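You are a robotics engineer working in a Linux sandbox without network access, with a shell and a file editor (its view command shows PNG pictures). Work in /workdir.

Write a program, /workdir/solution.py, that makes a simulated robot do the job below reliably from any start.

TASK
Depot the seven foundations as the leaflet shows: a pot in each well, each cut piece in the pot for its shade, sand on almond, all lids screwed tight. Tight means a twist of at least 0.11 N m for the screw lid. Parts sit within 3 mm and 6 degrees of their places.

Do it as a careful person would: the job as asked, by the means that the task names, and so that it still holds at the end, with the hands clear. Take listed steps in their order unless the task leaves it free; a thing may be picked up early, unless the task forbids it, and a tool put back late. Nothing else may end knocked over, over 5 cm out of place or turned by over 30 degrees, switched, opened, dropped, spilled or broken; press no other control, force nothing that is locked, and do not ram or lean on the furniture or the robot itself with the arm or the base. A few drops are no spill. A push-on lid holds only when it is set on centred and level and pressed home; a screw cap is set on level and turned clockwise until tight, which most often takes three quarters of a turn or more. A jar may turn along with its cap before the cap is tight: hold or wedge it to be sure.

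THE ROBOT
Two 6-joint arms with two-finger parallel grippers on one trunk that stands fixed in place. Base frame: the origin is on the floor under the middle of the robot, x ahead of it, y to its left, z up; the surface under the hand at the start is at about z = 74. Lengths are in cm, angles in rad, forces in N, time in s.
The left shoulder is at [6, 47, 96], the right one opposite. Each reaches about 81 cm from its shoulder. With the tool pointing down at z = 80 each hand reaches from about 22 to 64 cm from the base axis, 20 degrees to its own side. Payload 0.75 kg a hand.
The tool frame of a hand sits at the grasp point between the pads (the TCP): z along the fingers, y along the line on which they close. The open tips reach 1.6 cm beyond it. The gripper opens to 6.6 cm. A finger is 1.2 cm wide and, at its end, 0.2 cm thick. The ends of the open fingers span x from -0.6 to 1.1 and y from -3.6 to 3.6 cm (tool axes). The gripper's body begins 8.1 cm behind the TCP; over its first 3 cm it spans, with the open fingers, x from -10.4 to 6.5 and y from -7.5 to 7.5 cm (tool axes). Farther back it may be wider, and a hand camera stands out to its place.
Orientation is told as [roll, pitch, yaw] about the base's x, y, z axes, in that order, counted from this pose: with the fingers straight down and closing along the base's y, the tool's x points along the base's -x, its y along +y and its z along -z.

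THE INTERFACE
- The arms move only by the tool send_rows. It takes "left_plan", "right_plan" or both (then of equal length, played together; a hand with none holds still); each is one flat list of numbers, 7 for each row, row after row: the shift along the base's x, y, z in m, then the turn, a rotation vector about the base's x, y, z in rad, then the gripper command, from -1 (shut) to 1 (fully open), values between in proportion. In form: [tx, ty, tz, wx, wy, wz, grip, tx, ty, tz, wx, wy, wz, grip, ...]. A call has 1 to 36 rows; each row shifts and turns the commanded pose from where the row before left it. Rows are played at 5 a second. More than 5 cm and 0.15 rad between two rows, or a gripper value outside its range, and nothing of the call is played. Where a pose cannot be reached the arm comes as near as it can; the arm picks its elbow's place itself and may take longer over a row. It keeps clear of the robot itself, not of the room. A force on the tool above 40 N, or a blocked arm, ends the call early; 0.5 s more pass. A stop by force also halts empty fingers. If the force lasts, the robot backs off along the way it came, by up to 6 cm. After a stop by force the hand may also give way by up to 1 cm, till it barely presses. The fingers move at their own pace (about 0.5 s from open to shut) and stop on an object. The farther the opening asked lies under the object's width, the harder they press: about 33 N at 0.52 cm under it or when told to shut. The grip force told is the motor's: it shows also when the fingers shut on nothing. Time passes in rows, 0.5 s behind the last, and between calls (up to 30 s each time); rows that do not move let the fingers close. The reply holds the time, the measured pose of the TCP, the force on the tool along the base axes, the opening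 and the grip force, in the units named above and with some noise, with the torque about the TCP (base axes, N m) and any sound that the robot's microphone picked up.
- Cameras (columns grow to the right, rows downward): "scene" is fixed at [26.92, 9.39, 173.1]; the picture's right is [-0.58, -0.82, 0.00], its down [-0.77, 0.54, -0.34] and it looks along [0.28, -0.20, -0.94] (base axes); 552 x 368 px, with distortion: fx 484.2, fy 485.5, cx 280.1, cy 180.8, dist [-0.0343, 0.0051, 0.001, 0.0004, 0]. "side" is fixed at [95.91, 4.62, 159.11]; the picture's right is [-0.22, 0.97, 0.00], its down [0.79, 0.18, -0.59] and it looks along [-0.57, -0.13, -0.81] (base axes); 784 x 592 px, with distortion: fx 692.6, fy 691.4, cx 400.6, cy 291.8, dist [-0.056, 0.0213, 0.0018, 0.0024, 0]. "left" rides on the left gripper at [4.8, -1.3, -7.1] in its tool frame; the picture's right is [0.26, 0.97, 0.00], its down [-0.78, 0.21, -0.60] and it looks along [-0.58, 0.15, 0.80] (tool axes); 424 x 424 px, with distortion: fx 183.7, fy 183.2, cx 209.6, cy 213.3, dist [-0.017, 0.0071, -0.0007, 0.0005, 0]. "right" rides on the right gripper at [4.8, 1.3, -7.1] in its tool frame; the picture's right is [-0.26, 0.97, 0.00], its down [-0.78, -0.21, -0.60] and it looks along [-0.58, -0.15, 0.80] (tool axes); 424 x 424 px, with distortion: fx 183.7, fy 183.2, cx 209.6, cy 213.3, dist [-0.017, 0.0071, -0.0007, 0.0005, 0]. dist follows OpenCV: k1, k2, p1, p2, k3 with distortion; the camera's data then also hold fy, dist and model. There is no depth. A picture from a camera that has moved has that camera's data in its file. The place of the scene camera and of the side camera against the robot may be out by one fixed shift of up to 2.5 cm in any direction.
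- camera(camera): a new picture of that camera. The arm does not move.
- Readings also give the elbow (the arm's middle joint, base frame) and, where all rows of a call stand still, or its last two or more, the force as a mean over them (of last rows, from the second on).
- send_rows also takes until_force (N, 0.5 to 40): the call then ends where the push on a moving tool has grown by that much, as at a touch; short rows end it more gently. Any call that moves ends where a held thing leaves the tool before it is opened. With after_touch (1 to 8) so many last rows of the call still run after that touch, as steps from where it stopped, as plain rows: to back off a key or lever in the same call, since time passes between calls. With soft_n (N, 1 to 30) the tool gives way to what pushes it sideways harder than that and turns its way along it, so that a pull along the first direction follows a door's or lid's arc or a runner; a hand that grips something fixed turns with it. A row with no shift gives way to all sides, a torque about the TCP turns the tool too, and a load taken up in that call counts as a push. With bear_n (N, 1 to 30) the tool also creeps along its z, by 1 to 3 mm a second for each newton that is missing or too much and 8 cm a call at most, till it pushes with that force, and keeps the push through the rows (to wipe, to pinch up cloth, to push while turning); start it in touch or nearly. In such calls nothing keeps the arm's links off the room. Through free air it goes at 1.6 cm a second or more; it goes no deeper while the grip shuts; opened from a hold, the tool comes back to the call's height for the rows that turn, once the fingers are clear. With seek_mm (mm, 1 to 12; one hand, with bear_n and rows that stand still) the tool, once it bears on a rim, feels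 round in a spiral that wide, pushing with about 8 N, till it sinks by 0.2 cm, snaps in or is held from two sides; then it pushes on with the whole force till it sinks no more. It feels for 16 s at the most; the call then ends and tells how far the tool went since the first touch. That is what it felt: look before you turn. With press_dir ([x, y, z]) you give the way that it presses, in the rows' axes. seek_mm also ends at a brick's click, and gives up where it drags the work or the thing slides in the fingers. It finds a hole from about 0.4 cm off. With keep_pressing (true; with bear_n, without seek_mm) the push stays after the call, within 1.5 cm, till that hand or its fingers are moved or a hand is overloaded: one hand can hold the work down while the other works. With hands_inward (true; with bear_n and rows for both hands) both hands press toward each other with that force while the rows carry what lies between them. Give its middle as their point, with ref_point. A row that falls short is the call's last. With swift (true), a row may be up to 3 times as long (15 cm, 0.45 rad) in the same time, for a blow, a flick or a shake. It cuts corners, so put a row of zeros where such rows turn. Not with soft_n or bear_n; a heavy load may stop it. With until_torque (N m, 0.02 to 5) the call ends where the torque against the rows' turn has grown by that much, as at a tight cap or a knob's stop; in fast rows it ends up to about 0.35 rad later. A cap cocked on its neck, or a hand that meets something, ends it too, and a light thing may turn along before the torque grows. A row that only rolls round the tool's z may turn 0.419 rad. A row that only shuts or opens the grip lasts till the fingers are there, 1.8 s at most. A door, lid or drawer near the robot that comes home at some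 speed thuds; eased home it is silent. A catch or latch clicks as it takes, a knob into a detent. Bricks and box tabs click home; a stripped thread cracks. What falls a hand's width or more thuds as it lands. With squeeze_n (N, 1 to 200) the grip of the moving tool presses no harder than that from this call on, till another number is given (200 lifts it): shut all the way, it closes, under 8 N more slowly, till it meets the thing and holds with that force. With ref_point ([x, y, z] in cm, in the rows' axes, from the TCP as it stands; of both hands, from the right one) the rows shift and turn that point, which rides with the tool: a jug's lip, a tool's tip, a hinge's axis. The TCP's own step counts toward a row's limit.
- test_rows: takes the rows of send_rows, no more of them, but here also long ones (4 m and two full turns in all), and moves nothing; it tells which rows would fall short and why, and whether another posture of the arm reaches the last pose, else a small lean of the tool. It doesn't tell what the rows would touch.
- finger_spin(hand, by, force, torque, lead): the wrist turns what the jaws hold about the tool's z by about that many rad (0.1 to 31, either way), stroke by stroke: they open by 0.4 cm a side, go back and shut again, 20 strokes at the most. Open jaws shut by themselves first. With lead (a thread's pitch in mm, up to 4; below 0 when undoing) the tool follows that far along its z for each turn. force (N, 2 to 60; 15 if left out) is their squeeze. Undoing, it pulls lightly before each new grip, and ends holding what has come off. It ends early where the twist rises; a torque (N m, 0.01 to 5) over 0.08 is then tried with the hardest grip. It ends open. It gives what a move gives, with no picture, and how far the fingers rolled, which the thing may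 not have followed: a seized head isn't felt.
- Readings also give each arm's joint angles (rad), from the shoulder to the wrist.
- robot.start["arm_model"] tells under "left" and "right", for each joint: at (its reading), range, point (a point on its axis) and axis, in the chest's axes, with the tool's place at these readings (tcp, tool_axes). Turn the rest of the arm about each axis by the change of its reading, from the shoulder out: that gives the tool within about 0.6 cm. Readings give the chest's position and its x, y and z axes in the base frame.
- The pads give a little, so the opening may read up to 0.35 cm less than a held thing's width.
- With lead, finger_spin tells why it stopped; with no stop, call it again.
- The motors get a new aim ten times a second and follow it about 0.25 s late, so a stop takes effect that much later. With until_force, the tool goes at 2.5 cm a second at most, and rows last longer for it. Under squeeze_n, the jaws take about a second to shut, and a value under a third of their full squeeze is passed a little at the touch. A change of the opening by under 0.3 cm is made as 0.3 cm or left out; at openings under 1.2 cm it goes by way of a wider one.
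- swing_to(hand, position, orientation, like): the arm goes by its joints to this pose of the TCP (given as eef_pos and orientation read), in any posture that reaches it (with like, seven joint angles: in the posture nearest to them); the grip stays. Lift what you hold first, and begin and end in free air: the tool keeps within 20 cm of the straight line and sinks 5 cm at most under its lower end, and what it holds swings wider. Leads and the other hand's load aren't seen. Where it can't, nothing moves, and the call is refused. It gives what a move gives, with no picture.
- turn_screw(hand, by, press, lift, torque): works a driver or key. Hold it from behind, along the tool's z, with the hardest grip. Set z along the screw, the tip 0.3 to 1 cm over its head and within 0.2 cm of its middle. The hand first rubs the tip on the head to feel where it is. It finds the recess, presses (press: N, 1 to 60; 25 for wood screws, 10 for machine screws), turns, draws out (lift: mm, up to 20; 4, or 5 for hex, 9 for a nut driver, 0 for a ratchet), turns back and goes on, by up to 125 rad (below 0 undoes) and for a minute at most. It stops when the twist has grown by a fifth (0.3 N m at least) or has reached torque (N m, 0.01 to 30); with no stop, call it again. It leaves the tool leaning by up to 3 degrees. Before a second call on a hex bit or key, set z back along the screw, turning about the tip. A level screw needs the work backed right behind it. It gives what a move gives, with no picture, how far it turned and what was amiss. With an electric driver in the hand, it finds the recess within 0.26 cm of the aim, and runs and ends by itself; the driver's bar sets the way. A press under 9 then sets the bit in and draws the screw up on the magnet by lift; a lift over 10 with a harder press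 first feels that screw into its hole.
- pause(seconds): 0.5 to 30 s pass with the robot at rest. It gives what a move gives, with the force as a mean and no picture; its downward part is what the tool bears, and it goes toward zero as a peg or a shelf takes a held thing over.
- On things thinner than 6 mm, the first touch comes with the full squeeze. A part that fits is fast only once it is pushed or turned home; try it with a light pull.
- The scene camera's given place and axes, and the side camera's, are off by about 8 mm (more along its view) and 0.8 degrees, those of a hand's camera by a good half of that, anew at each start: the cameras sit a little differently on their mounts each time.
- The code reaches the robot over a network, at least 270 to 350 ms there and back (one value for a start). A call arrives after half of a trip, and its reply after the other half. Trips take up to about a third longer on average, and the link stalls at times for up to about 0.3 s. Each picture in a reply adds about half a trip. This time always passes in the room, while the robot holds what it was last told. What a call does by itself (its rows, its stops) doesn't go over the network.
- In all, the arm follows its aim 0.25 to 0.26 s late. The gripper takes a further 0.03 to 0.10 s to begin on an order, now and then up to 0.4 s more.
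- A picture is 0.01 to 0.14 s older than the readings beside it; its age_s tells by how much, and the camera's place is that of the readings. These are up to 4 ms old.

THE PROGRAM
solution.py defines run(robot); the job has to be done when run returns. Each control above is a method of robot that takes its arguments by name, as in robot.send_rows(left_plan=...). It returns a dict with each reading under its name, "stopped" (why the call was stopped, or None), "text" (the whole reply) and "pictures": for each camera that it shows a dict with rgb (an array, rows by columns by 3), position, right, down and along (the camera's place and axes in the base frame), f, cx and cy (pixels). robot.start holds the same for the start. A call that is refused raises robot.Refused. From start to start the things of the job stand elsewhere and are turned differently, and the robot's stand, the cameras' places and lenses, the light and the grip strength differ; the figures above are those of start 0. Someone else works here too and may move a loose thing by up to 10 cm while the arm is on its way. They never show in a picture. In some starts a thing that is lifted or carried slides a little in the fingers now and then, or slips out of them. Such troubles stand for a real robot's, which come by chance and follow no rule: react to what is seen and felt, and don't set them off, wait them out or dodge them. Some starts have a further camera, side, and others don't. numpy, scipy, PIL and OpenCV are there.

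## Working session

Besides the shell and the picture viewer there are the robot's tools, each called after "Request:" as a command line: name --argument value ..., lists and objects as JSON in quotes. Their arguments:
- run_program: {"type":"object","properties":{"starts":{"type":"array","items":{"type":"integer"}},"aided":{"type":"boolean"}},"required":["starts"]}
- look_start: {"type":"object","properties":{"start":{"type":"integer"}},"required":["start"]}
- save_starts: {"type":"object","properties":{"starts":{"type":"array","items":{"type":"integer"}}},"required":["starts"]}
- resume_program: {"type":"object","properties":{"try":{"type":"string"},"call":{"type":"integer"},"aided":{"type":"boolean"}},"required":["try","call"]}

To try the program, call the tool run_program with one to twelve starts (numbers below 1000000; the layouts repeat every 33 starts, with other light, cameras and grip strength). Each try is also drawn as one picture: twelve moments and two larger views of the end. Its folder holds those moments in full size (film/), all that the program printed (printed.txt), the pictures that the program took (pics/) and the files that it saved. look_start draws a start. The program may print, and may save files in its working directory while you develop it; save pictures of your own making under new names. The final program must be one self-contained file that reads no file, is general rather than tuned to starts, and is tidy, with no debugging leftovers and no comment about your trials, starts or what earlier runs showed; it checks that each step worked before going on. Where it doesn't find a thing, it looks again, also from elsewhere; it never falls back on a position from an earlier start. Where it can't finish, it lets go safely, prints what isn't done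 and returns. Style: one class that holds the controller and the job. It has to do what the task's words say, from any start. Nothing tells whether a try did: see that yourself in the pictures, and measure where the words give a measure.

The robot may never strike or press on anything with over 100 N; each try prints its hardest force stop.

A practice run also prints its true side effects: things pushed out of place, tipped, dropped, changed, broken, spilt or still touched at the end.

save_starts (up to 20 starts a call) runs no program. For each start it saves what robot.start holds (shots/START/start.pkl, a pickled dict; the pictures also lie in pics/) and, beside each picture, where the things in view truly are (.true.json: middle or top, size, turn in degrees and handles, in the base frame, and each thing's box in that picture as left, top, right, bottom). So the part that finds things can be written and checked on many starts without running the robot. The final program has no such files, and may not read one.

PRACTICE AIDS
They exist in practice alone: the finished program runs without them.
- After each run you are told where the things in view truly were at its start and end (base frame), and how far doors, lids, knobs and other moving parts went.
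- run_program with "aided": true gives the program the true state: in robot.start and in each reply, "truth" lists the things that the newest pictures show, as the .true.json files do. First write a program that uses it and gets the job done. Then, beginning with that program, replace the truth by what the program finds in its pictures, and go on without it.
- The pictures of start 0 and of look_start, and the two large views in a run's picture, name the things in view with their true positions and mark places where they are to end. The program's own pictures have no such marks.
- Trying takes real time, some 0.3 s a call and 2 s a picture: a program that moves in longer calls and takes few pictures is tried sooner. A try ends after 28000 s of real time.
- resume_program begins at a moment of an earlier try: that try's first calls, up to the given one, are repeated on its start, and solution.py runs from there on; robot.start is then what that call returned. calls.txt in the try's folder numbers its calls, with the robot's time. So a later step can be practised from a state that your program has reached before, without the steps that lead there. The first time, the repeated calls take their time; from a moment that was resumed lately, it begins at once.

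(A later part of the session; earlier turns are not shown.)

```bash
cd /workdir && cat src/b_obj.py
```

```text
# ---------------------------------------------------------------- the loose things
# Each thing's frame lies in the middle of its underside, with z along its axis.

POT_HALF, POT_SHOULDER, POT_HEIGHT, POT_FLOOR = 1.8, 1.7, 2.44, 0.52
NECK_OUTER, NECK_INNER = 1.55, 1.29
LID_RADIUS, LID_HEIGHT, LID_PITCH = 1.85, 1.1, 0.32
LID_START, LID_END = 0.33, 0.67  # how far the lid reaches over the neck when set on and when tight
TIGHT = 0.11  # N m
PIECE_RADIUS, PIECE_HEIGHT = 0.9, 0.97
POT_BODY = rounded_rectangle((-1.815, 1.815, -1.815, 1.815), 0.42, 0.3)
POT_NECK = circle(NECK_OUTER, 44)
POT_BORE = circle(NECK_INNER, 40)[0], -circle(NECK_INNER, 40)[1]
LID_RIM, PIECE_RIM = circle(LID_RADIUS - 0.05, 64), circle(PIECE_RADIUS - 0.02, 40)


def neck_edges(eye):
    return np.concatenate([silhouette(POT_NECK, 1.87, POT_HEIGHT, eye), silhouette(POT_BORE, 1.78, POT_HEIGHT, eye)])


def pot_edges(eye):
    return np.concatenate([silhouette(POT_BODY, 0.09, POT_SHOULDER, eye), neck_edges(eye)])


def lid_edges(eye):
    return silhouette(LID_RIM, 0.09, LID_HEIGHT, eye, 1)


def piece_edges(eye):
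    return silhouette(PIECE_RIM, 0.02, PIECE_HEIGHT - 0.02, eye)


def face_edges(eye):
    """The rim of a piece's upper face."""
    points, normals = PIECE_RIM
    return np.c_[points + (PIECE_HEIGHT - 0.02) * Z, np.cross(Z, normals), -normals]


def blueness(rgb):
    return rgb @ np.float32([-1.3, 0, 2.0])


def lightness(rgb):
    return rgb @ np.float32([0.2, 0.3, 0.5])


def warmth(rgb):
    return 150 * (rgb[..., 0] - rgb[..., 2]) / (rgb.mean(-1) + 25)


# A kind of thing: how it looks (rings are radius, softness and weight of its round edges from above)
# and how it is gripped (turns are the hand's possible yaws about it).
ANY_TURN = np.radians(np.arange(-180, 180, 15))
POT = Record(name="pot", outline=POT_BODY[0], height=POT_HEIGHT, width=2 * POT_HALF,
             edges=pot_edges, contrast=blueness, least=1.0, clear=0.68, yaws=np.radians(np.arange(0, 90, 7.5)),
             rings=((1.6, 0.15, -0.5), (2.0, 0.25, -0.3), (1.15, 0.15, 0.4)),
             turns=np.radians([0, 90, 180, 270]), grip_height=1.27, grip_offset=TIP[0], squeeze=12)
LID = Record(name="lid", outline=LID_RIM[0], height=LID_HEIGHT, width=2 * LID_RADIUS,
             edges=lid_edges, contrast=lightness, least=1.5, clear=1.0, yaws=[0.0], rings=((1.82, 0.15, 1.0),),
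             turns=ANY_TURN, grip_height=0.6, grip_offset=0.05, squeeze=12)
PIECE = Record(name="piece", outline=PIECE_RIM[0], height=PIECE_HEIGHT, width=2 * PIECE_RADIUS,
               edges=piece_edges, contrast=warmth, least=2.5, clear=0.7, yaws=[0.0], rings=((0.9, 0.15, -1.0),),
               turns=ANY_TURN, grip_height=0.6, grip_offset=TIP[0], squeeze=3)


def hull_of(kind, frame):
    return carry(frame, np.r_[kind.outline, kind.outline + kind.height * Z])


def middle_of(kind, frame):
    return carry(frame, kind.height / 2 * Z)


def tilt_of(frame):
    return np.arccos(np.clip(frame[2, 2], -1, 1))


def yaw_of(frame):
    return np.arctan2(frame[1, 0] - frame[0, 1], frame[0, 0] + frame[1, 1])


def tinted(view, kind):
    return altered(view, grey=kind.contrast(view.rgb).astype(np.float32))


def coloured(view):
    return altered(view, grey=view.rgb)


def beyond_mat(position):
    """Signed distance from the mat's edge and the direction away from the mat."""
    low, high = np.array([MAT[0], MAT[2]]) + 1.5, np.array([MAT[1], MAT[3]]) - 1.5
    away = position[:2] - np.clip(position[:2], low, high)
    return norm(away) - 1.5, np.r_[away / (norm(away) + 1e-9), 0]


def resting(kind, position, yaw, support):
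    """Pose of a thing that stands on the "mat", on the "table" or aslant on the mat's "edge"."""
    axes = turn(yaw * Z)
    if support != "edge":
        return pose((*position[:2], MAT_Z if support == "mat" else TABLE_Z), axes)
    distance, outward = beyond_mat(position)
    extent = (kind.outline @ axes.T @ outward).max()
    slope = np.arctan2(MAT_Z - TABLE_Z, max(distance, -0.5) + 0.96 * extent + 1e-9)
    return pose((*position[:2], TABLE_Z + extent * np.sin(slope)), turn(slope * np.cross(Z, outward)) @ axes)


def supports(position, doubt):
    distance = beyond_mat(position)[0]
    return [name for name, low, high in (("mat", -99, 0.1), ("table", 1.7, 999), ("edge", -0.5, 2.4))
            if low - doubt < distance < high + doubt]


def slope_field(view, kind, blur):
    """Gradients of the picture, with all clear edges counting alike."""
    slopes = np.dstack(np.gradient(cv2.GaussianBlur(view.grey, (0, 0), blur))[::-1])
    return (slopes * ((view.hidden == 0) / (norm(slopes, axis=2) + kind.least))[..., None]).astype(np.float32)


def agreement(views, kind, frames, shifts=np.zeros((1, 3))):
    """How well the thing's edges agree with the views, from -1 to 1, for each pose moved by each shift."""
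    scores, counts = np.zeros((len(frames), len(shifts))), np.full((len(frames), 1), 5.0)
    for view in views:
        field = slope_field(view, kind, 1.0)
        for score, count, frame in zip(scores, counts, frames):
            _, pixels, normals, _ = edge_pixels(view, frame, kind.edges(carry(inv(frame), view.pose[:3, 3]))[::2])
            moves = project(view, middle_of(kind, frame) + shifts) - project(view, middle_of(kind, frame))
            score += (sample(field, pixels + moves[:, None], cv2.INTER_LINEAR) * normals).sum((1, 2))
            count += len(pixels)
    return scores / counts


def scan(views, kind, frames, shifts):
    """Of the given poses, each moved by each of the shifts, the one that agrees best with the views."""
    scores = agreement(views, kind, frames, shifts)
    which, where = np.unravel_index(scores.argmax(), scores.shape)
    return shifted(frames[which], shifts[where])


def square_of_shifts(span, first=X, second=Y, step=0.12):
    steps = np.arange(-span, span + step / 2, step)
    return (steps[:, None, None] * first + steps[:, None] * second).reshape(-1, 3)


def measure(views, kind, position, span):
    """Fit a thing that stands within span of the position.  Returns the best fit."""
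    views, fits = [tinted(view, kind) for view in views], []
    for support in supports(position, span):
        frame = scan(views, kind, [resting(kind, position, yaw, support) for yaw in kind.yaws], square_of_shifts(span))
        for reaches in ((3, 2), (2, 1.5)):
            middle = middle_of(kind, frame)
            guess = resting(kind, frame[:3, 3], yaw_of(frame), support)
            guess = shifted(guess, (middle - middle_of(kind, guess)) * (1, 1, 0))
            lean = 0.03 if support == "edge" else 0.004
            fit = fit_edges(views, kind.edges, guess, spread((0.3, 0.3, 0.06), (lean, lean, 0.1)), reaches,
                            middle_of(kind, guess), kind.least)
            frame = fit.pose
        if support in supports(frame[:3, 3], 0.15):
            fits.append(altered(fit, score=fit.share + agreement(views, kind, [frame])[0, 0] - 0.03 * (support == "edge")))
    return max(fits, key=lambda fit: fit.score, default=Record(pose=pose(position), score=0.0))


def view_weight(view, points):
    """How much a view counts at these points: the nearer and steeper it is, the more."""
    sight = points - view.pose[:3, 3]
    seen = in_sight(view, project(view, points)) & (sight @ view.pose[:3, 2] > 1)
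    return seen * sight[..., 2] ** 4 / norm(sight, axis=-1) ** 6


def ring_votes(views, kind, grid, step):
    """For each point of a level grid, how clearly the thing's round edges lie about it."""
    slopes, weights = 0, 1e-15
    for view in views:
        tone = sample(kind.contrast(view.rgb).astype(np.float32), project(view, grid), cv2.INTER_LINEAR)
        slope, weight = np.dstack(np.gradient(cv2.GaussianBlur(tone, (0, 0), 1.0))), view_weight(view, grid)
        slopes = slopes + slope * (weight / (norm(slope, axis=2) + 0.7 * kind.least))[..., None]
        weights = weights + weight
    offsets = np.dstack(np.mgrid[-18:19, -18:19]) * step
    distance = norm(offsets, axis=2) + 1e-9
    profile = sum(gain * np.exp(-0.5 * ((distance - radius) / soft) ** 2) / (radius * soft) for radius, soft, gain in kind.rings)
    kernels = offsets * (profile / distance)[..., None] * step ** 2 / (2 * np.pi) ** 1.5
    return sum(cv2.filter2D(slopes[..., axis] / weights, -1, kernels[..., axis]) for axis in (0, 1))


def detect(views, kind, step=0.15):
    """Fits of all that looks like this kind of thing on the table and the mat, the clearest first."""
    grids = [plane_grid(WORK_AREA, support + 0.9 * kind.height, step) for support in (TABLE_Z, MAT_Z)]
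    votes = np.max([ring_votes(views, kind, grid, step) for grid in grids], 0)
    spots = plane_grid(WORK_AREA, TABLE_Z, step).reshape(-1, 3)
    gaps = np.min([above_block(spots, PALETTE, 99), above_block(spots, RACK, 99), from_leaflet(spots) + 3], 0)
    votes *= gaps.reshape(votes.shape) > 0.4 * kind.width
    peaks = (votes == cv2.dilate(votes, np.ones((27, 27)))) & (votes > 0.2)
    fits = []
    for vote, spot in sorted(zip(votes[peaks], grids[0][peaks]), key=lambda peak: -peak[0])[:14]:
        nearest = sorted(views, key=lambda view: -view_weight(view, spot[None])[0])[:3]
        fits.append(altered(measure(nearest, kind, spot, 0.7), vote=vote))
    return sorted((fit for fit in fits if fit.score + fit.vote > kind.clear + 0.35), key=lambda fit: -fit.score - fit.vote)


# ---------------------------------------------------------------- room for the hand

def grip_pose(kind, yaw, lean):
    """Pose of the tool in the frame of the thing that it grips."""
    return pose(kind.grip_height * Z, pointing(yaw, lean)) @ pose((-kind.grip_offset, 0, -TIP[2]))


def hand_points(width):
    """Points on the surface of the fingers and of the gripper's body, in the tool's frame."""
    depth, across, outward = (part.ravel() for part in np.meshgrid(
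        [0, 0.4, 0.8, 1.3, 2, 3, 4, 5.5, 7, 8.5, 9.7], np.linspace(0, 1, 4), [0, 1]))
    finger = np.c_[-0.17 - 0.364 * depth + across * (0.96 + 0.57 * depth),
                   width / 2 + 0.1 * depth + outward * (0.21 + 0.33 * depth), TIP[2] - depth]
    body = np.array(list(itertools.product(np.linspace(-10.4, 6.5, 7), np.linspace(-7.5, 7.5, 7), (-8.1, -13))))
    return np.r_[finger, finger * (1, -1, 1), body[(body[:, 0] > -6) | (np.abs(body[:, 1]) < 5.1)]]


def from_thing(points, kind, frame):
    local = carry(inv(frame), points)
    if kind is POT:
        return above_block(local, (-POT_HALF, POT_HALF, -POT_HALF, POT_HALF), kind.height)
    return above_post(local, np.zeros(2), kind.width / 2, kind.height)


def from_leaflet(points):
    """Distance from the room that the leaflet may take up behind the rack."""
    return np.maximum((17.5 + 0.25 * (points[:, 2] - TABLE_Z) - points[:, 0]), np.abs(points[:, 1] + 1) - 24)


class Lost(Exception):
    """A thing is not where it was thought to be."""

    def __init__(self, thing):
        super().__init__(thing.kind.name)
        self.thing = thing
```

```bash
cd /workdir && cat src/c_ctl.py
```

```text
class Depotter:
    """Controls both arms and does the job."""

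    def __init__(self, robot):
        self.robot = robot
        self.arms = [self.make_arm(name) for name in ("left", "right")]
        self.left, self.right = self.arms
        self.active = self.left
        self.pieces = [Record(kind=PIECE, pose=pose((STICK_X, y, STICK_Z)), loose=True, shade=shade)
                       for y, shade in zip(STICK_Y, SHADES)]
        self.things = list(self.pieces)
        self.wells = [Record(pose=pose((0, y, PALETTE_Z - WELL_DEPTH)), pot=None, pieces=[], lid=None, tight=False)
                      for y in WELL_Y]

    # ------------------------------------------------------------ arm model

    def make_arm(self, name):
        start = self.robot.start
        shoulder = np.array(start["arm_model"][name]["point"][1]) + start["chest position"]
        arm = Record(name=name, shoulder=shoulder, base=pose(shoulder), grip=OPEN, held=None, parked=False,
                     mount=pose(MOUNT[name][:3], turn(MOUNT[name][3:])), errors=np.zeros(15),
                     error_covariance=np.diag(np.r_[[0.05] * 6, [2.5] * 3, LOCAL_ERROR] ** 2),
                     lag=np.r_[np.zeros(6), SAG, FRICTION_BAND, np.zeros(6)], balance=np.ones(3, np.float32),
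                     lag_covariance=np.diag(np.r_[AIM_DOUBT, SAG_DOUBT, 0.3 * FRICTION_BAND, [0.003] * 6] ** 2))
        self.read(arm, start)
        arm.aim = forward(arm.q - self.lag_terms(arm.q, np.zeros(6)) @ arm.lag[6:])
        return arm

    @staticmethod
    def read(arm, reply):
        axes = Rotation.from_euler("xyz", reply[arm.name + "_orientation"]).as_matrix() @ DOWN
        arm.q = backward(pose(np.array(reply[arm.name + "_eef_pos"]) - arm.shoulder, axes))
        arm.width = reply[arm.name + "_gripper_width"]

    @staticmethod
    def tool(arm, q=None, errors=None):
        """True pose of the tool.  The errors are joint offsets, a shift of the arm and a local twist."""
        errors = arm.errors if errors is None else errors
        nominal = arm.base @ forward((arm.q if q is None else q) + errors[:6])
        return nudge(shifted(nominal, errors[6:9]), errors[9:])

    @staticmethod
    def joints(arm, tool):
        nominal = shifted(nudge(tool, -arm.errors[9:]), -arm.errors[6:9])
        return backward(inv(arm.base) @ nominal) - arm.errors[:6]

    def reaches(self, arm, tool, reach=REACH):
        if norm(wrist_of(tool) - arm.base[:3, 3] - arm.errors[6:9]) > reach + 1.2:
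            return False
        q = self.joints(arm, tool)
        return bool(norm(wrist_of(forward(q))) < reach and (q > JOINT_LOW).all() and (q < JOINT_HIGH).all())

    # ------------------------------------------------------------ motion

    @staticmethod
    def lag_terms(q, side):
        """How sag under the hand's weight, friction and drift add to each commanded joint angle."""
        heights = [carry(forward(q + step), -10 * Z)[2] for step in np.r_[np.zeros((1, 6)), 1e-4 * np.eye(6)]]
        return np.c_[np.diag((heights[0] - np.array(heights[1:])) / 1e-4), -np.diag(side), np.eye(6)]

    def learn_lag(self, arm, start, side, noise):
        """Update the lag model from where the joints came to rest.  Its first part corrects the known aim."""
        moved = arm.q - start
        side = np.where((side == 0) & (np.abs(moved) > 0.002), np.sign(moved), side)
        aimed = backward(arm.aim)
        by_aim = inv(jacobian(forward, aimed))
        by_aim[:, 3:] = by_aim[:, 3:] @ arm.aim[:3, :3]
        terms = np.c_[by_aim, self.lag_terms(arm.q, side)][side != 0]
        arm.lag_covariance[18:, 18:] += np.eye(6) * (0.004 ** 2 * norm(moved) + 0.0004 ** 2)
        gain = arm.lag_covariance @ terms.T @ inv(terms @ arm.lag_covariance @ terms.T + noise ** 2 * np.eye(len(terms)))
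        arm.lag = arm.lag + gain @ ((arm.q - aimed)[side != 0] - terms @ arm.lag)
        arm.lag_covariance = arm.lag_covariance - gain @ terms @ arm.lag_covariance
        arm.aim = shifted(arm.aim, arm.lag[:3]) @ pose(rotation=turn(arm.lag[3:6]))
        arm.lag[:6] = 0

    def play(self, arm, path, width=None, hold=0, free=True, **options):
        """Follow a list of joint vectors, leading each joint by its lag.  True unless stopped."""
        arm.grip = arm.grip if width is None else float(np.clip(width, 0, OPEN))
        grip = 2 * arm.grip / OPEN - 1
        start, here, side, rows = arm.q, arm.q, np.zeros(6), []
        before = self.tool(arm)
        for q in path:
            moving = np.abs(q - here) > 0.0007
            side, here = np.where(moving, np.sign(q - here), side), np.where(moving, q, here)
            aim = forward(here - self.lag_terms(here, side) @ arm.lag[6:])
            step = twist_between(arm.aim, aim)
            count = int(max(norm(step[:3]) / 4.8, norm(step[3:]) / 0.145)) + 1
            rows += [[*step[:3] / 100 / count, *step[3:] / count, grip]] * count
            arm.aim = aim
        rows += [[0] * 6 + [grip]] * max(hold, not rows)
        for first in range(0, len(rows), 36):
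            plan = [float(value) for row in rows[first:first + 36] for value in row]
            arm.reply = self.robot.send_rows(**{arm.name + "_plan": plan}, **options)
            if arm.reply["stopped"]:
                break
        self.read(arm, arm.reply)
        if arm.reply["stopped"]:
            arm.aim = forward(arm.q)
            arm.lag_covariance[:6, :6] += np.diag((2 * AIM_DOUBT) ** 2)
        elif free and hold:
            self.learn_lag(arm, start, side, 0.0015)
        self.forget_local_error(arm, twist_between(before, self.tool(arm)))
        if arm.reply["stopped"]: print("      STOPPED", arm.reply["stopped"], arm.width)  #DBG
        if arm.held and (arm.width < arm.held.kind.width - 0.6 or "left the tool" in (arm.reply["stopped"] or "")):
            raise Lost(arm.held)
        return not arm.reply["stopped"]

    @staticmethod
    def forget_local_error(arm, travel):
        keep = np.r_[np.ones(9), np.full(6, np.exp(-norm(travel[:3]) / 15 - norm(travel[3:]) / 1.0))]
        arm.errors = arm.errors * keep
        arm.error_covariance = arm.error_covariance * np.outer(keep, keep)
        arm.error_covariance[9:, 9:] += np.diag(LOCAL_ERROR ** 2 * (1 - keep[9:] ** 2))

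    @staticmethod
    def fractions(twist, step, ease):
        """Stations along a stretch, closer together toward its end if it is to be eased."""
        length = max(norm(twist[:3]) / step, norm(twist[3:]) / (0.035 * step))
        stations = np.linspace(0, 1, int(length * (1.6 if ease else 1)) + 2)[1:]
        return np.sin(stations * np.pi / 2) if ease else stations

    def line(self, arm, targets, step=2.0, start=None):
        """Joint path along straight lines through the target poses."""
        path, start = [], self.tool(arm) if start is None else start
        for index, target in enumerate(targets):
            twist = twist_between(start, target)
            if norm(twist) < 1e-6:
                continue
            path += [self.joints(arm, nudge(start, part * twist))
                     for part in self.fractions(twist, step, index == len(targets) - 1)]
            start = target
        return path

    def sweep(self, arm, start, end):
        """Joint path between two poses on which the wrist goes straight."""
        first, last = self.joints(arm, start), self.joints(arm, end)
        wrists = wrist_of(forward(first)), wrist_of(forward(last))
        size = np.r_[wrists[1] - wrists[0], np.abs(last - first)[3:].max(), 0, 0]
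        return [np.r_[arm_angles(wrists[0] + part * size[:3]), (first + part * (last - first))[3:]]
                for part in self.fractions(size, 3.6, True)]

    def move(self, arm, *targets, step=2.0, **options):
        return self.play(arm, self.line(arm, targets, step), **options)

    def settle(self, arm, target, level=0.04, height=0.08, angle=0.015, tries=6):
        """Bring the fingertips to the target within the given limits, moving as few joints as will do."""
        limits = np.array([level, level, height, angle, angle, angle])
        for _ in range(tries):
            error = twist_between(self.tool(arm) @ pose(TIP), target @ pose(TIP)) / limits
            if np.abs(error).max() < 1:
                return True
            effect = jacobian(lambda q: self.tool(arm, q) @ pose(TIP), arm.q) / limits[:, None]
            for joints in ([3, 4, 5], [2, 3, 4, 5], [0, 2, 3, 4, 5], [0, 1, 2, 3, 4, 5]):
                step = np.linalg.lstsq(effect[:, joints], error, rcond=None)[0]
                if np.abs(effect[:, joints] @ step - error).max() < 0.7:
                    break
            0 and print("      settle", (error * limits * ([10] * 3 + [1000] * 3)).round(1), joints)  #DBG
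            if not self.play(arm, [arm.q + np.eye(6)[:, joints] @ step], hold=2):
                break
        return False

    def room(self, points, ignore=()):
        """Least distance of the points from everything that stands on the table."""
        gaps = [above_block(points, RACK, RACK_Z), from_leaflet(points)]
        gaps += [above_post(points, np.array([STICK_X, y]), STICK_RADIUS, STICK_Z) for y in STICK_Y]
        gaps += [from_thing(points, thing.kind, thing.pose) for thing in self.things
                 if not any(thing is other for other in ignore)]
        return float(np.min(gaps))

    @staticmethod
    def headroom(points):
        """Least height of the points above the table, the mat and the palette."""
        return float(np.min([points[:, 2] - TABLE_Z, above_block(points, MAT, MAT_Z),
                             above_block(points, np.add(PALETTE, (-0.7, 0.7, -0.7, 0.7)), PALETTE_Z)]))

    def load_points(self, arm):
        points = hand_points(arm.width)
        return np.r_[points, hull_of(arm.held.kind, arm.hold)] if arm.held else points

    def travel(self, arm, target, **options):
        """Go to a pose in free air by the lowest way that clears everything."""
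        start, points = self.tool(arm), self.load_points(arm)
        ignore = [arm.held]
        for rise in (0, 2, 4, 6, 8, 11, 14):
            height = min(start[2, 3], target[2, 3]) + rise
            first, last = (self.within_reach(arm, shifted(end, max(height - end[2, 3], 0) * Z)) for end in (start, target))
            across = self.sweep(arm, first, last)
            swept = [carry(self.tool(arm, q), points) for q in across]
            ends = [min(self.room(part, ignore), self.headroom(part)) for part in (carry(start, points), carry(target, points))]
            if min(min(self.room(part, ignore), self.headroom(part)) for part in swept) > min(1.5, *np.add(ends, rise / 2 - 0.1)):
                break
        path = self.line(arm, [first]) + across + self.line(arm, [target], start=last)
        return self.play(arm, path, **{"hold": 2, **options})

    def within_reach(self, arm, tool):
        """The pose, drawn toward the shoulder if it lies too far out."""
        outward = wrist_of(tool) - arm.base[:3, 3] - arm.errors[6:9]
        return shifted(tool, -outward * max(1 - (REACH + 0.5) / norm(outward), 0) * (1, 1, 0))

    # ------------------------------------------------------------ calibration

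    def picture(self, name):
        return make_view(self.robot.camera(camera=name)["pictures"][name])

    def hand_view(self, arm, view=None, q=None):
        """The hand camera's picture at its pose in the work frame, with the fingers masked."""
        view = view or self.picture(arm.name)
        view = hide(altered(view, pose=arm.mount, rgb=view.rgb * arm.balance), finger_hulls(arm.width), 2)
        return altered(view, pose=self.tool(arm, q) @ arm.mount)

    def doubt(self, arm, q=None):
        """How the tool's pose depends on the arm's errors, and its covariance."""
        sensitivity = jacobian(lambda errors: self.tool(arm, q, errors), arm.errors)
        return sensitivity, sensitivity @ arm.error_covariance @ sensitivity.T

    def correct(self, arm, fit, q=None, looseness=0.01):
        """Update the arm's errors from the fit, about the TCP, of a body whose place is known."""
        sensitivity, covariance = self.doubt(arm, q)
        noise = inv(fit.information + inv(spread(10.0, 1.0)))
        gain = arm.error_covariance @ sensitivity.T @ inv(covariance + noise + spread(looseness, 0.0005))
        arm.errors = arm.errors - gain @ noise @ fit.evidence
        arm.error_covariance = arm.error_covariance - gain @ sensitivity @ arm.error_covariance

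    def register(self, arm, view, q=None, search=False):
        """Correct the arm's model by where the view shows the fixture.  Returns the corrected view."""
        covariance, pivot = self.doubt(arm, q)[1], self.tool(arm, q)[:3, 3]
        if search:
            found = search_fixture(view, np.zeros(2), 9, np.radians([-6, -3, 0, 3, 6]), np.radians([-4, 0, 4]))
            fit = fit_edges([view], fixture_edges, found.pose, spread(2.0, 0.08), (2, 1.5), pivot)
            fit.evidence = fit.information @ twist_between(pose(pivot), fit.pose @ pose(pivot))
        else:
            bare = hide(view, [hull_of(thing.kind, self.tool(arm) @ arm.hold if thing is arm.held else thing.pose)
                               for thing in self.things])
            doubt = 25 * np.sqrt(np.trace(covariance[:3, :3])) + 200 * np.sqrt(np.trace(covariance[3:, 3:]))
            reaches = [reach for reach in (10, 7, 5, 4) if reach < 2 * doubt] + [3, 2, 1.5]
            fit = fit_edges([bare], fixture_edges, np.eye(4), 4 * covariance, reaches, pivot)
        view.fit = fit  #DBG
        if fit.matched >= (150 if search else 30) and fit.share >= (0.6 if search else 0.45):
            self.correct(arm, fit, q)
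        return altered(view, pose=self.tool(arm, q) @ arm.mount)

    def look(self, arm):
        return self.register(arm, self.hand_view(arm))

    def find_fixture(self):
        """Set the work frame from a fixed camera."""
        for name in ("scene", "side"):
            if name in self.robot.start["pictures"]:
                view = self.picture(name)
                fit = search_fixture(view, np.array([48.0, 0.0]), 28, np.radians(np.arange(-45, 46, 3)), [0])
                if fit.share > 0.4:
                    yaw = np.arctan2(fit.pose[1, 0], fit.pose[0, 0])
                    work = pose(carry(fit.pose, PALETTE_Z * Z) * (1, 1, 0), turn(yaw * Z))
                    for arm in self.arms:
                        arm.base = inv(work) @ pose(arm.shoulder)
                    return altered(view, pose=inv(fit.pose) @ view.pose)

    def park(self, arm):
        if not arm.parked:
            self.travel(arm, arm.base @ pose((28, 0, 2), DOWN), hold=0)
            arm.parked = True

    def take_turn(self, arm):
        """Clear the table for this arm."""
        self.park(self.right if arm is self.left else self.left)
        self.active, arm.parked = arm, False

    def survey_poses(self, arm):
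        """Poses from which the hand camera sees the fixture and this arm's half of the table."""
        side = 1 if arm is self.left else -1
        for x, y, z, yaw, lean in ((-13, 9, 93, 0, 0), (-17, 8, 90, -45, 10), (-8, 12, 88, -80, 10), (-4, 22, 92, -90, 0),
                                   (-19, 27, 93, -15, 0), (-4, 29, 93, -15, 0), (8, 27, 94, -20, 15), (-3, 12, 86, -10, 15)):
            options = (pose((x - back, side * (y + back), z), pointing(np.radians(side * yaw), np.radians(lean)))
                       for back in range(15))
            yield next(tool for tool in options if self.reaches(arm, tool))

    def calibrate(self, arm):
        """Tour the survey poses; find the camera's mount from the fingers and the arm's errors from the fixture."""
        self.take_turn(arm)
        shots = []
        for target in self.survey_poses(arm):
            self.play(arm, self.sweep(arm, self.tool(arm), target), width=OPEN, hold=3)
            shots.append((self.picture(arm.name), arm.q))
        backdrop = np.percentile([view.grey for view, _ in shots], 75, axis=0).astype(np.float32)
        fingers = fit_edges([altered(shots[0][0], pose=arm.mount, grey=backdrop)], lambda eye: finger_edges(OPEN),
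                            np.eye(4), spread(0.4, 0.005), (18, 14, 10, 6, 4, 3, 2, 2), arm.mount[:3, 3], least=6)
        arm.mount = inv(fingers.pose) @ arm.mount
        print(arm.name, "fingers", fingers.matched, round(fingers.share, 2), end=" | ")  #DBG
        for index, (view, q) in enumerate(shots):
            self.forget_local_error(arm, np.full(6, 100.0))
            view = self.register(arm, self.hand_view(arm, view, q), q, search=index < 3)
            print(view.fit.matched, round(view.fit.share, 2), end="; " if index < 7 else "\n")  #DBG
        self.forget_local_error(arm, np.full(6, 100.0))
        arm.balance = white_balance([self.hand_view(arm, view, q) for view, q in shots])
        return [self.hand_view(arm, view, q) for view, q in shots]
```

```bash
cd /workdir && cat src/d_job.py
```

```text
    # ------------------------------------------------------------ finding things

    def of_kind(self, kind):
        return [thing for thing in self.things if thing.kind is kind]

    def discover(self, views, kind):
        """Add what the views show of a kind and is not yet known, up to one thing for each well."""
        for fit in detect(views, kind):
            gaps = [norm(thing.pose[:2, 3] - fit.pose[:2, 3]) for thing in self.things]
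            if len(self.of_kind(kind)) < len(self.wells) and min(gaps) > 2.5:
                self.things.append(Record(kind=kind, pose=fit.pose, loose=True))
                print("found", kind.name, fit.pose[:3, 3].round(1), round(np.degrees(tilt_of(fit.pose))), round(fit.score, 2), round(fit.vote, 2))  #DBG

    def vantages(self, arm, point):
        """Poses from which the hand camera sees the table about a point."""
        facing = self.bearing(arm, point)
        for ahead, yaw in ((-6, 0), (0, 0.9), (6, 0), (0, -0.9)):
            spot = point + turn(facing * Z) @ (ahead * X)
            tool = self.within_reach(arm, pose((*spot[:2], 91), pointing(facing + yaw, 0)))
            if self.reaches(arm, tool, REACH + 1) and self.room(carry(tool, hand_points(OPEN))) > 1.5:
                yield tool

    def tour(self, arm, targets):
        self.take_turn(arm)
        views = []
        for target in targets:
            self.travel(arm, target, width=OPEN)
            views.append(self.look(arm))
            self.note("tour", views[-1])  #DBG
        return views

    def search(self, kind, near=None):
        """Look for missing things of a kind: about the given place, then over the whole table."""
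        tours = [] if near is None else [(self.active, self.vantages(self.active, near))]
        for arm in sorted(self.arms, key=lambda arm: arm is not self.active):
            side = 1 if arm is self.left else -1
            for spot in ((-14, 8), (-8, 30), (14, 32)):
                tours.append((arm, self.vantages(arm, np.array([spot[0], side * spot[1], MAT_Z]))))
        for arm, targets in tours:
            if len(self.of_kind(kind)) < len(self.wells):
                print("search", kind.name, arm.name)  #DBG
                self.discover(self.tour(arm, targets), kind)

    def prepare(self):
        self.find_fixture()
        views = self.calibrate(self.left) + self.calibrate(self.right)
        for view in views: self.note("survey", view)  #DBG
        for kind in (POT, LID):
            self.discover(views, kind)
        for kind in (POT, LID):
            self.search(kind)

    # ------------------------------------------------------------ planning

    @staticmethod
    def bearing(arm, point):
        return np.arctan2(point[1] - arm.base[1, 3], point[0] - arm.base[0, 3])

    def comfort(self, arm, tool, opening, ignore):
        """How well the hand fits into this pose, or None if it does not."""
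        if not (self.reaches(arm, tool, REACH - 0.4) and self.reaches(arm, shifted(tool, 3.5 * Z))):
            return None
        hand = carry(tool, hand_points(opening))
        room, headroom = self.room(hand, ignore), self.headroom(hand)
        if room < 0.25 or headroom < 0.03:
            return None
        return min(room, 1.2) + 3 * min(headroom, 0.4) - abs(self.joints(arm, tool)[5])

    def stance(self, arm, kind, frame, lean, opening, ignore):
        """The best yaw of the hand about a thing in this pose, or None."""
        options = [(self.comfort(arm, frame @ grip_pose(kind, yaw, lean), opening, ignore), yaw) for yaw in kind.turns]
        return max((option for option in options if option[0] is not None), default=(None, None))[1]

    def plan(self, arm, thing, start, goal, ignore=()):
        """The least slanted grip with which the arm can take the thing from the start to the goal, or None."""
        kind, ignore = thing.kind, [thing, *ignore]
        for lean in np.radians(np.arange(0, 55, 3)):
            give = self.stance(arm, kind, goal, lean, kind.width + 0.8, ignore)
            take = None if give is None else self.stance(arm, kind, start, lean, kind.width + 1.4, ignore)
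            if take is not None:
                return Record(arm=arm, thing=thing, lean=lean, grip=grip_pose(kind, take, lean),
                              goal=goal @ pose(rotation=turn((give - take) * Z)))
        return None

    def best_plan(self, thing, start, goal, ignore=()):
        plans = [self.plan(arm, thing, start, goal, ignore) for arm in self.arms]
        return min(filter(None, plans), key=lambda plan: plan.lean, default=None)

    def free_spots(self, thing):
        """Free places on the mat in front of the palette, those best reached by both arms first."""
        spots = [np.array([x, y, MAT_Z]) for x in (-12.3, -10.5, -8.7) for y in np.arange(-24, 24.1, 1.5)]
        spots = [spot for spot in spots if self.room(spot[None] + 0.5 * Z, [thing]) > 4.2]
        return sorted(spots, key=lambda spot: max(norm(spot - arm.base[:3, 3]) for arm in self.arms))

    def relay_plan(self, thing, goal, ignore):
        """A plan to set the thing down where it can be taken on to the goal.  Its lean is the larger of the two."""
        plans = []
        for spot in self.free_spots(thing)[:24:3]:
            first = self.best_plan(thing, thing.pose, pose(spot, turn(np.pi / 4 * Z)))
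            second = first and self.best_plan(thing, first.goal, goal, ignore)
            if second:
                plans.append((first.lean + second.lean, altered(first, lean=max(first.lean, second.lean))))
        return min(plans, key=lambda option: option[0], default=(None, None))[1]

    def fetch(self, kind, goal, side, ignore=()):
        """Take up the loose thing that lies farthest to the given side, in a grip that suits the goal."""
        if not any(thing.loose for thing in self.of_kind(kind)):
            self.search(kind)
        for thing in sorted(self.of_kind(kind), key=lambda thing: -side * thing.pose[1, 3]):
            if not thing.loose:
                continue
            plan = self.best_plan(thing, thing.pose, goal, ignore)
            if plan is None or plan.lean > np.radians(25):
                relay = self.relay_plan(thing, goal, ignore)
                if relay and (plan is None or relay.lean < plan.lean - np.radians(7)):
                    print("relay", relay.goal[:3, 3], plan and np.degrees(plan.lean))  #DBG
                    self.pick(relay)
                    self.put_down(relay.arm, relay.goal)
                    plan = self.best_plan(thing, thing.pose, goal, ignore)
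            if plan:
                self.pick(plan)
                return plan
        return None

    # ------------------------------------------------------------ taking and letting go

    def sight(self, arm, thing):
        """Measure a thing that lies right before the hand."""
        kind, view = thing.kind, self.look(arm)
        if kind is PIECE:
            fit = fit_edges([coloured(view)], kind.edges, thing.pose, self.doubt(arm)[1] + spread(0.1, 1e-4),
                            (3, 2, 1.5), self.tool(arm)[:3, 3], kind.least, 1.5)
            fit.score = fit.share + agreement([tinted(view, kind)], kind, [fit.pose])[0, 0]
        else:
            fit = measure([view], kind, thing.pose[:3, 3], 0.8)
        print("   sight", round(fit.score, 2), fit.pose[:3, 3] - thing.pose[:3, 3], view.fit.matched)  #DBG
        self.note("sight", view, kind, fit.pose)  #DBG
        if fit.score < kind.clear:
            raise Lost(thing)
        if kind is PIECE:
            self.correct(arm, fit, looseness=0.04)
        else:
            change = yaw_of(thing.pose) - yaw_of(fit.pose)
            change = np.round(change / (np.pi / 2)) * np.pi / 2 if kind is POT else change
            thing.pose = fit.pose @ pose(rotation=turn(change * Z))

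    def pick(self, plan):
        arm, thing, kind = plan.arm, plan.thing, plan.thing.kind
        print("pick", kind.name, arm.name, round(np.degrees(plan.lean)), thing.pose[:3, 3].round(1), "call", self.robot.n)  #DBG
        self.take_turn(arm)
        self.travel(arm, shifted(thing.pose @ plan.grip, (kind.height + 1.3) * Z), width=min(kind.width + 2.9, OPEN))
        self.sight(arm, thing)
        tool = thing.pose @ plan.grip
        self.move(arm, shifted(tool, (kind.height - kind.grip_height + 0.6) * Z), tool, width=kind.width + 1.4, hold=2)
        if norm(twist_between(self.tool(arm), tool)[:3]) > 0.7:
            raise Lost(thing)
        self.settle(arm, tool, 0.1, 0.1, 0.025)
        arm.held, arm.hold = thing, inv(plan.grip)
        self.play(arm, [arm.q], width=0, hold=1, free=False, squeeze_n=kind.squeeze)
        arm.hold = inv(self.tool(arm)) @ thing.pose
        arm.hold[1, 3] -= middle_of(kind, arm.hold)[1]
        arm.grasp = arm.hold
        print("   grip", arm.width, arm.reply[arm.name + "_grip_force"], twist_between(self.tool(arm), tool)[:3])  #DBG
        if abs(arm.width - kind.width) > 0.35:
            raise Lost(thing)
        self.move(arm, shifted(self.tool(arm), 2.0 * Z), hold=2)
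        if kind is POT:
            self.check_hold(arm)

    def check_hold(self, arm):
        """Measure how the held thing sits in the fingers.  Returns the view."""
        view, kind = self.look(arm), arm.held.kind
        own = altered(view, pose=arm.mount)
        doubt = spread((0.06, 0.05, 0.15), (0.015, 0.04, 0.02)) if kind is PIECE else spread((0.15, 0.08, 0.15), (0.015, 0.04, 0.02))
        fit = fit_edges([coloured(own) if kind is PIECE else tinted(own, kind)], kind.edges, arm.grasp, doubt,
                        (4, 3, 2, 1.5), middle_of(kind, arm.grasp), kind.least, 1.5 if kind is PIECE else 0.5)
        score = fit.share + agreement([tinted(own, kind)], kind, [fit.pose])[0, 0]
        print("   hold", round(score, 2), fit.twist, view.fit.matched, view.fit.twist[:3])  #DBG
        self.note("hold", view, kind, self.tool(arm) @ fit.pose, self.tool(arm) @ arm.grasp)  #DBG
        if score > kind.clear:
            arm.hold = fit.pose
        return view

    def held_pose(self, arm):
        return self.tool(arm) @ arm.hold

    def bring(self, arm, goal, height):
        """Carry the held thing to the given height above the goal."""
        self.travel(arm, shifted(goal, height * Z) @ inv(arm.hold))

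    def let_go(self, arm, rise=3.0):
        thing, arm.held = arm.held, None
        thing.pose = self.held_pose(arm)
        self.play(arm, [], width=thing.kind.width + 0.8, hold=1, free=False)
        self.move(arm, shifted(self.tool(arm), rise * Z), hold=2)

    def put_down(self, arm, goal):
        thing = arm.held
        self.bring(arm, goal, 1.5)
        self.check_hold(arm)
        self.move(arm, shifted(goal, -0.1 * Z) @ inv(arm.hold), step=0.7, hold=1, free=False)
        self.let_go(arm)
        thing.pose = resting(thing.kind, thing.pose[:3, 3], yaw_of(thing.pose), "mat")

    def recover(self, thing):
        """Open the hand, draw it back and look for the thing that was lost."""
        arm, near = self.active, self.tool(self.active)[:3, 3]
        print("LOST", thing.kind.name, "held" if arm.held else "", near, "call", self.robot.n)  #DBG
        arm.held = None
        self.things = [other for other in self.things if other is not thing]
        self.play(arm, [], width=max(arm.width, thing.kind.width) + 0.8, hold=1, free=False)
        self.move(arm, self.within_reach(arm, shifted(self.tool(arm), 5 * Z)), hold=2)
        if thing.kind is PIECE:
            thing.loose = False
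            self.tour(arm, self.vantages(arm, near))  #DBG
        else:
            self.search(thing.kind, near)

    # ------------------------------------------------------------ pots

    def insert_pot(self, arm, goal):
        """Dip one corner into the well, push it into the well's corner, then level the pot and lower it."""
        inward = np.sign(arm.base[:3, 3] - goal[:3, 3]) * (1, 1, 0)
        corner = goal[:3, 3] + POT_HALF * inward

        def slanted(slant, push, height):
            frame = nudge(goal, np.r_[push * inward + height * Z, slant * np.cross(Z, inward)], corner)
            return frame @ inv(arm.hold)

        self.travel(arm, slanted(0.1, -0.25, WELL_DEPTH + 0.9))
        view = self.look(arm)
        self.note("over", view, POT, self.held_pose(arm))  #DBG
        self.move(arm, slanted(0.1, -0.25, WELL_DEPTH + 0.2), hold=2)
        self.settle(arm, slanted(0.1, -0.25, WELL_DEPTH + 0.2), 0.12, 0.15, 0.02)
        for stage in ((0.1, -0.25, WELL_DEPTH - 0.5), (0.1, 0.25, WELL_DEPTH - 0.6), (0, 0.2, -0.1), (0, 0, -0.2)):
            self.move(arm, slanted(*stage), step=0.4, hold=1, free=False)
        error = twist_between(goal, self.held_pose(arm))
        print("   inserted", error)  #DBG
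        return error[2] < 0.3

    def find_neck(self, view, frame, doubt):
        """Fit the neck of a pot that stands in its well."""
        return fit_edges([tinted(view, POT)], neck_edges, frame, spread((doubt, doubt, 0.01), 0.003), (2, 1.5, 1.5), least=1.0)

    def place_pot(self, well):
        plan = self.fetch(POT, well.pose, -1)
        if not plan:
            return False
        arm, pot = plan.arm, plan.thing
        if not self.insert_pot(arm, plan.goal):
            self.move(arm, shifted(self.tool(arm), 2.5 * Z), hold=2)
            self.put_down(arm, pose(self.free_spots(pot)[0], plan.goal[:3, :3]))
            return False
        self.let_go(arm)
        view = self.look(arm)
        fit = self.find_neck(view, well.pose, 0.06)
        print("   neck", round(fit.share, 2), fit.matched, fit.twist[:2])  #DBG
        self.note("placed", view, POT, fit.pose)  #DBG
        pot.pose, pot.loose, well.pot = fit.pose, False, pot
        return True

    # ------------------------------------------------------------ pieces

    def place_piece(self, piece, well):
        """Lower the piece into the pot's neck as far as the fingers allow and release it there."""
        rim = well.pose[2, 3] + POT_HEIGHT
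        plan = piece.loose and self.best_plan(piece, piece.pose, shifted(well.pose, (POT_HEIGHT - 0.2) * Z), [well.pot, *well.pieces])
        if not plan:
            return False
        arm, goal = plan.arm, pose((*well.pot.pose[:2, 3], rim), plan.goal[:3, :3])
        self.pick(plan)
        self.bring(arm, goal, 1.0)
        self.check_hold(arm)
        tool = goal @ inv(arm.hold)
        tool = shifted(tool, (rim + 0.2 - carry(tool, hand_points(PIECE.width))[:, 2].min()) * Z)
        self.move(arm, tool, step=0.7, hold=2)
        self.settle(arm, tool, 0.07, 0.15, 0.03)
        self.check_hold(arm)  #DBG
        print("   at", twist_between(goal, self.held_pose(arm))[:3], "call", self.robot.n)  #DBG
        self.let_go(arm)
        view = self.look(arm)
        well.pot.pose = self.find_neck(view, well.pot.pose, 0.04).pose
        seat = shifted(well.pot.pose, (POT_FLOOR + (PIECE_HEIGHT - 0.06) * len(well.pieces)) * Z)
        fit = fit_edges([coloured(view)], face_edges, seat, spread((0.3, 0.3, 0.02), 0.003), (6, 4, 3, 2, 1.5), least=PIECE.least)
        print("   piece", piece.shade, round(fit.share, 2), fit.twist[:2], "pot", (well.pot.pose - well.pose)[:2, 3])  #DBG
        self.note("placed", view, PIECE, fit.pose)  #DBG
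        piece.pose, piece.loose = fit.pose, False
        well.pieces.append(piece)
        return True

    # ------------------------------------------------------------ lids

    def find_lid(self, arm, guess):
        """Fit a lid that sits on its pot."""
        view = self.look(arm)
        fit = fit_edges([tinted(view, LID)], lid_edges, guess, spread((0.05, 0.05, 0.3), 0.02), (4, 3, 2, 1.5),
                        middle_of(LID, guess), LID.least)
        self.note("rest", view, LID, fit.pose)  #DBG
        return fit

    def place_lid(self, well):
        """Centre the lid over the neck and lower it by the shoulder alone, which keeps it from wavering."""
        rim = shifted(well.pose, POT_HEIGHT * Z)
        plan = self.fetch(LID, shifted(rim, -LID_START * Z), 1, [well.pot, *well.pieces])
        if not plan:
            return False
        arm, lid = plan.arm, plan.thing
        self.bring(arm, plan.goal, 1.9)
        for height in (1.0, 0.45):
            view = hide(self.check_hold(arm), [hull_of(LID, self.held_pose(arm))], 2)
            well.pot.pose = self.find_neck(view, well.pot.pose, 0.03).pose
            catch = pose((*well.pot.pose[:2, 3], rim[2, 3] - 0.18), plan.goal[:3, :3])
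            q = self.joints(arm, catch @ inv(arm.hold))
            lower = np.eye(6)[1] / norm((catch - arm.base)[:2, 3])
            self.move(arm, self.tool(arm, q - height * lower), step=0.7, hold=2)
        self.settle(arm, self.tool(arm, q - height * lower), 0.035, 0.12, 0.012, 10)
        print("   hover", twist_between(self.tool(arm, q - height * lower), self.tool(arm))[:3], "pot", (well.pot.pose - well.pose)[:2, 3], "call", self.robot.n)  #DBG
        self.play(arm, [arm.q + depth * lower for depth in (0.15, 0.3, 0.45, 0.6, 0.75)], hold=1, free=False)
        print("   down", twist_between(catch, self.held_pose(arm)), arm.reply[arm.name + "_ft_force"])  #DBG
        self.let_go(arm, 2.0)
        fit = self.find_lid(arm, shifted(catch, (0.18 - LID_START) * Z))
        print("   rest", round(fit.share, 2), twist_between(rim, fit.pose)[:5])  #DBG
        lid.pose, lid.loose, well.lid = pose(fit.pose[:3, 3]), False, lid
        return True

    def stroke_plan(self, well):
        """The arm, lean and half angle of the longest easy turning stroke on this well's lid."""
        options, ignore = [], [well.lid, well.pot, *well.pieces]
        for arm, lean in itertools.product(self.arms, np.radians(np.arange(0, 43, 3))):
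            facing = self.bearing(arm, well.pose[:3, 3])
            for half in np.arange(0.3, 1.85, 0.15):
                ends = [well.lid.pose @ grip_pose(LID, facing + side * half, lean) for side in (1, -1)]
                if any(self.comfort(arm, end, LID.width + 1.2, ignore) is None for end in ends):
                    break
                options.append(Record(arm=arm, lean=lean, half=half, facing=facing))
        return max(options, key=lambda option: np.log(option.half) - 3 * option.lean, default=None)

    def tighten(self, well):
        """Turn the lid clockwise, stroke by stroke, until the pads slip on it with more than the twist asked for."""
        plan = self.stroke_plan(well)
        if not plan:
            return False
        arm, lid, turned, firm = plan.arm, well.lid, 0.0, 0
        print("   strokes", arm.name, round(np.degrees(plan.lean)), plan.half, "call", self.robot.n)  #DBG

        def grip(yaw, height):
            return shifted(lid.pose, height * Z) @ grip_pose(LID, plan.facing + yaw, plan.lean)

        self.take_turn(arm)
        self.travel(arm, grip(plan.half, 1.6), width=LID.width + 1.2)
        lid.pose = pose(self.find_lid(arm, lid.pose).pose[:3, 3])
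        steps = np.linspace(plan.half, -plan.half, int(2 * plan.half / 0.65) + 2)
        lowest = well.pose[2, 3] + POT_HEIGHT - LID_END
        while True:
            self.move(arm, grip(plan.half, 0), hold=2)
            self.settle(arm, grip(plan.half, 0), 0.08, 0.15, 0.025)
            self.play(arm, [arm.q], width=0, hold=1, free=False, squeeze_n=LID.squeeze)
            for start, end in zip(steps, steps[1:]):
                turned += start - end
                lid.pose[2, 3] = max(lid.pose[2, 3] - LID_PITCH * (start - end) / (2 * np.pi), lowest)
                self.play(arm, [self.joints(arm, grip(yaw, -0.2)) for yaw in np.linspace(start, end, 6)[1:]], hold=1, free=False)
                axis = forward(arm.q)[:3, 2]
                twist = np.dot(arm.reply[arm.name + "_moment"], axis) / axis[2]
                firm = firm + 1 if twist > TIGHT + 0.02 else 0
                print(f"      {turned:.1f}:{twist:.2f}", twist_between(grip(end, 0), self.tool(arm))[[0, 1, 2, 5]], np.round(arm.reply[arm.name + "_ft_force"]))  #DBG
                if firm == 2:
                    break
            self.play(arm, [arm.q], width=LID.width + 1.2, hold=1, free=False)
            if firm == 2 or turned > 11:
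                break
            self.play(arm, [self.joints(arm, grip(yaw, 0.15)) for yaw in np.arange(end, plan.half, 0.14)])
        self.move(arm, shifted(self.tool(arm), 2.0 * Z), hold=2)
        self.travel(arm, grip(0, 2.2))
        fit = self.find_lid(arm, lid.pose)
        print("   screwed", round(fit.share, 2), fit.pose[2, 3] - lowest, firm, "call", self.robot.n)  #DBG
        well.tight = firm == 2 and fit.pose[2, 3] < lowest + 0.15
        return True

    # ------------------------------------------------------------ the job

    def attempt(self, step, *arguments):
        """Do one step of the job, several times over if need be."""
        for _ in range(5):
            try:
                if step(*arguments):
                    return True
            except Lost as lost:
                self.recover(lost.thing)
        return False

    def work(self):
        self.prepare()
        self.checkpoint("ready")  #DBG
        for well in reversed(self.wells):
            self.attempt(self.place_pot, well)
        self.checkpoint("pots")  #DBG
        for piece, well in zip(self.pieces, self.wells + self.wells[-1:]):
            if well.pot:
                self.attempt(self.place_piece, piece, well)
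        self.checkpoint("pieces")  #DBG
        for well in self.wells:
            if well.pieces and self.attempt(self.place_lid, well):
                self.checkpoint(f"lid{well.pose[1, 3]:.0f}")  #DBG
                self.attempt(self.tighten, well)
        for arm in self.arms:
            self.park(arm)
        print([(bool(well.pot), len(well.pieces), bool(well.lid), bool(well.tight)) for well in self.wells])  #DBG
```

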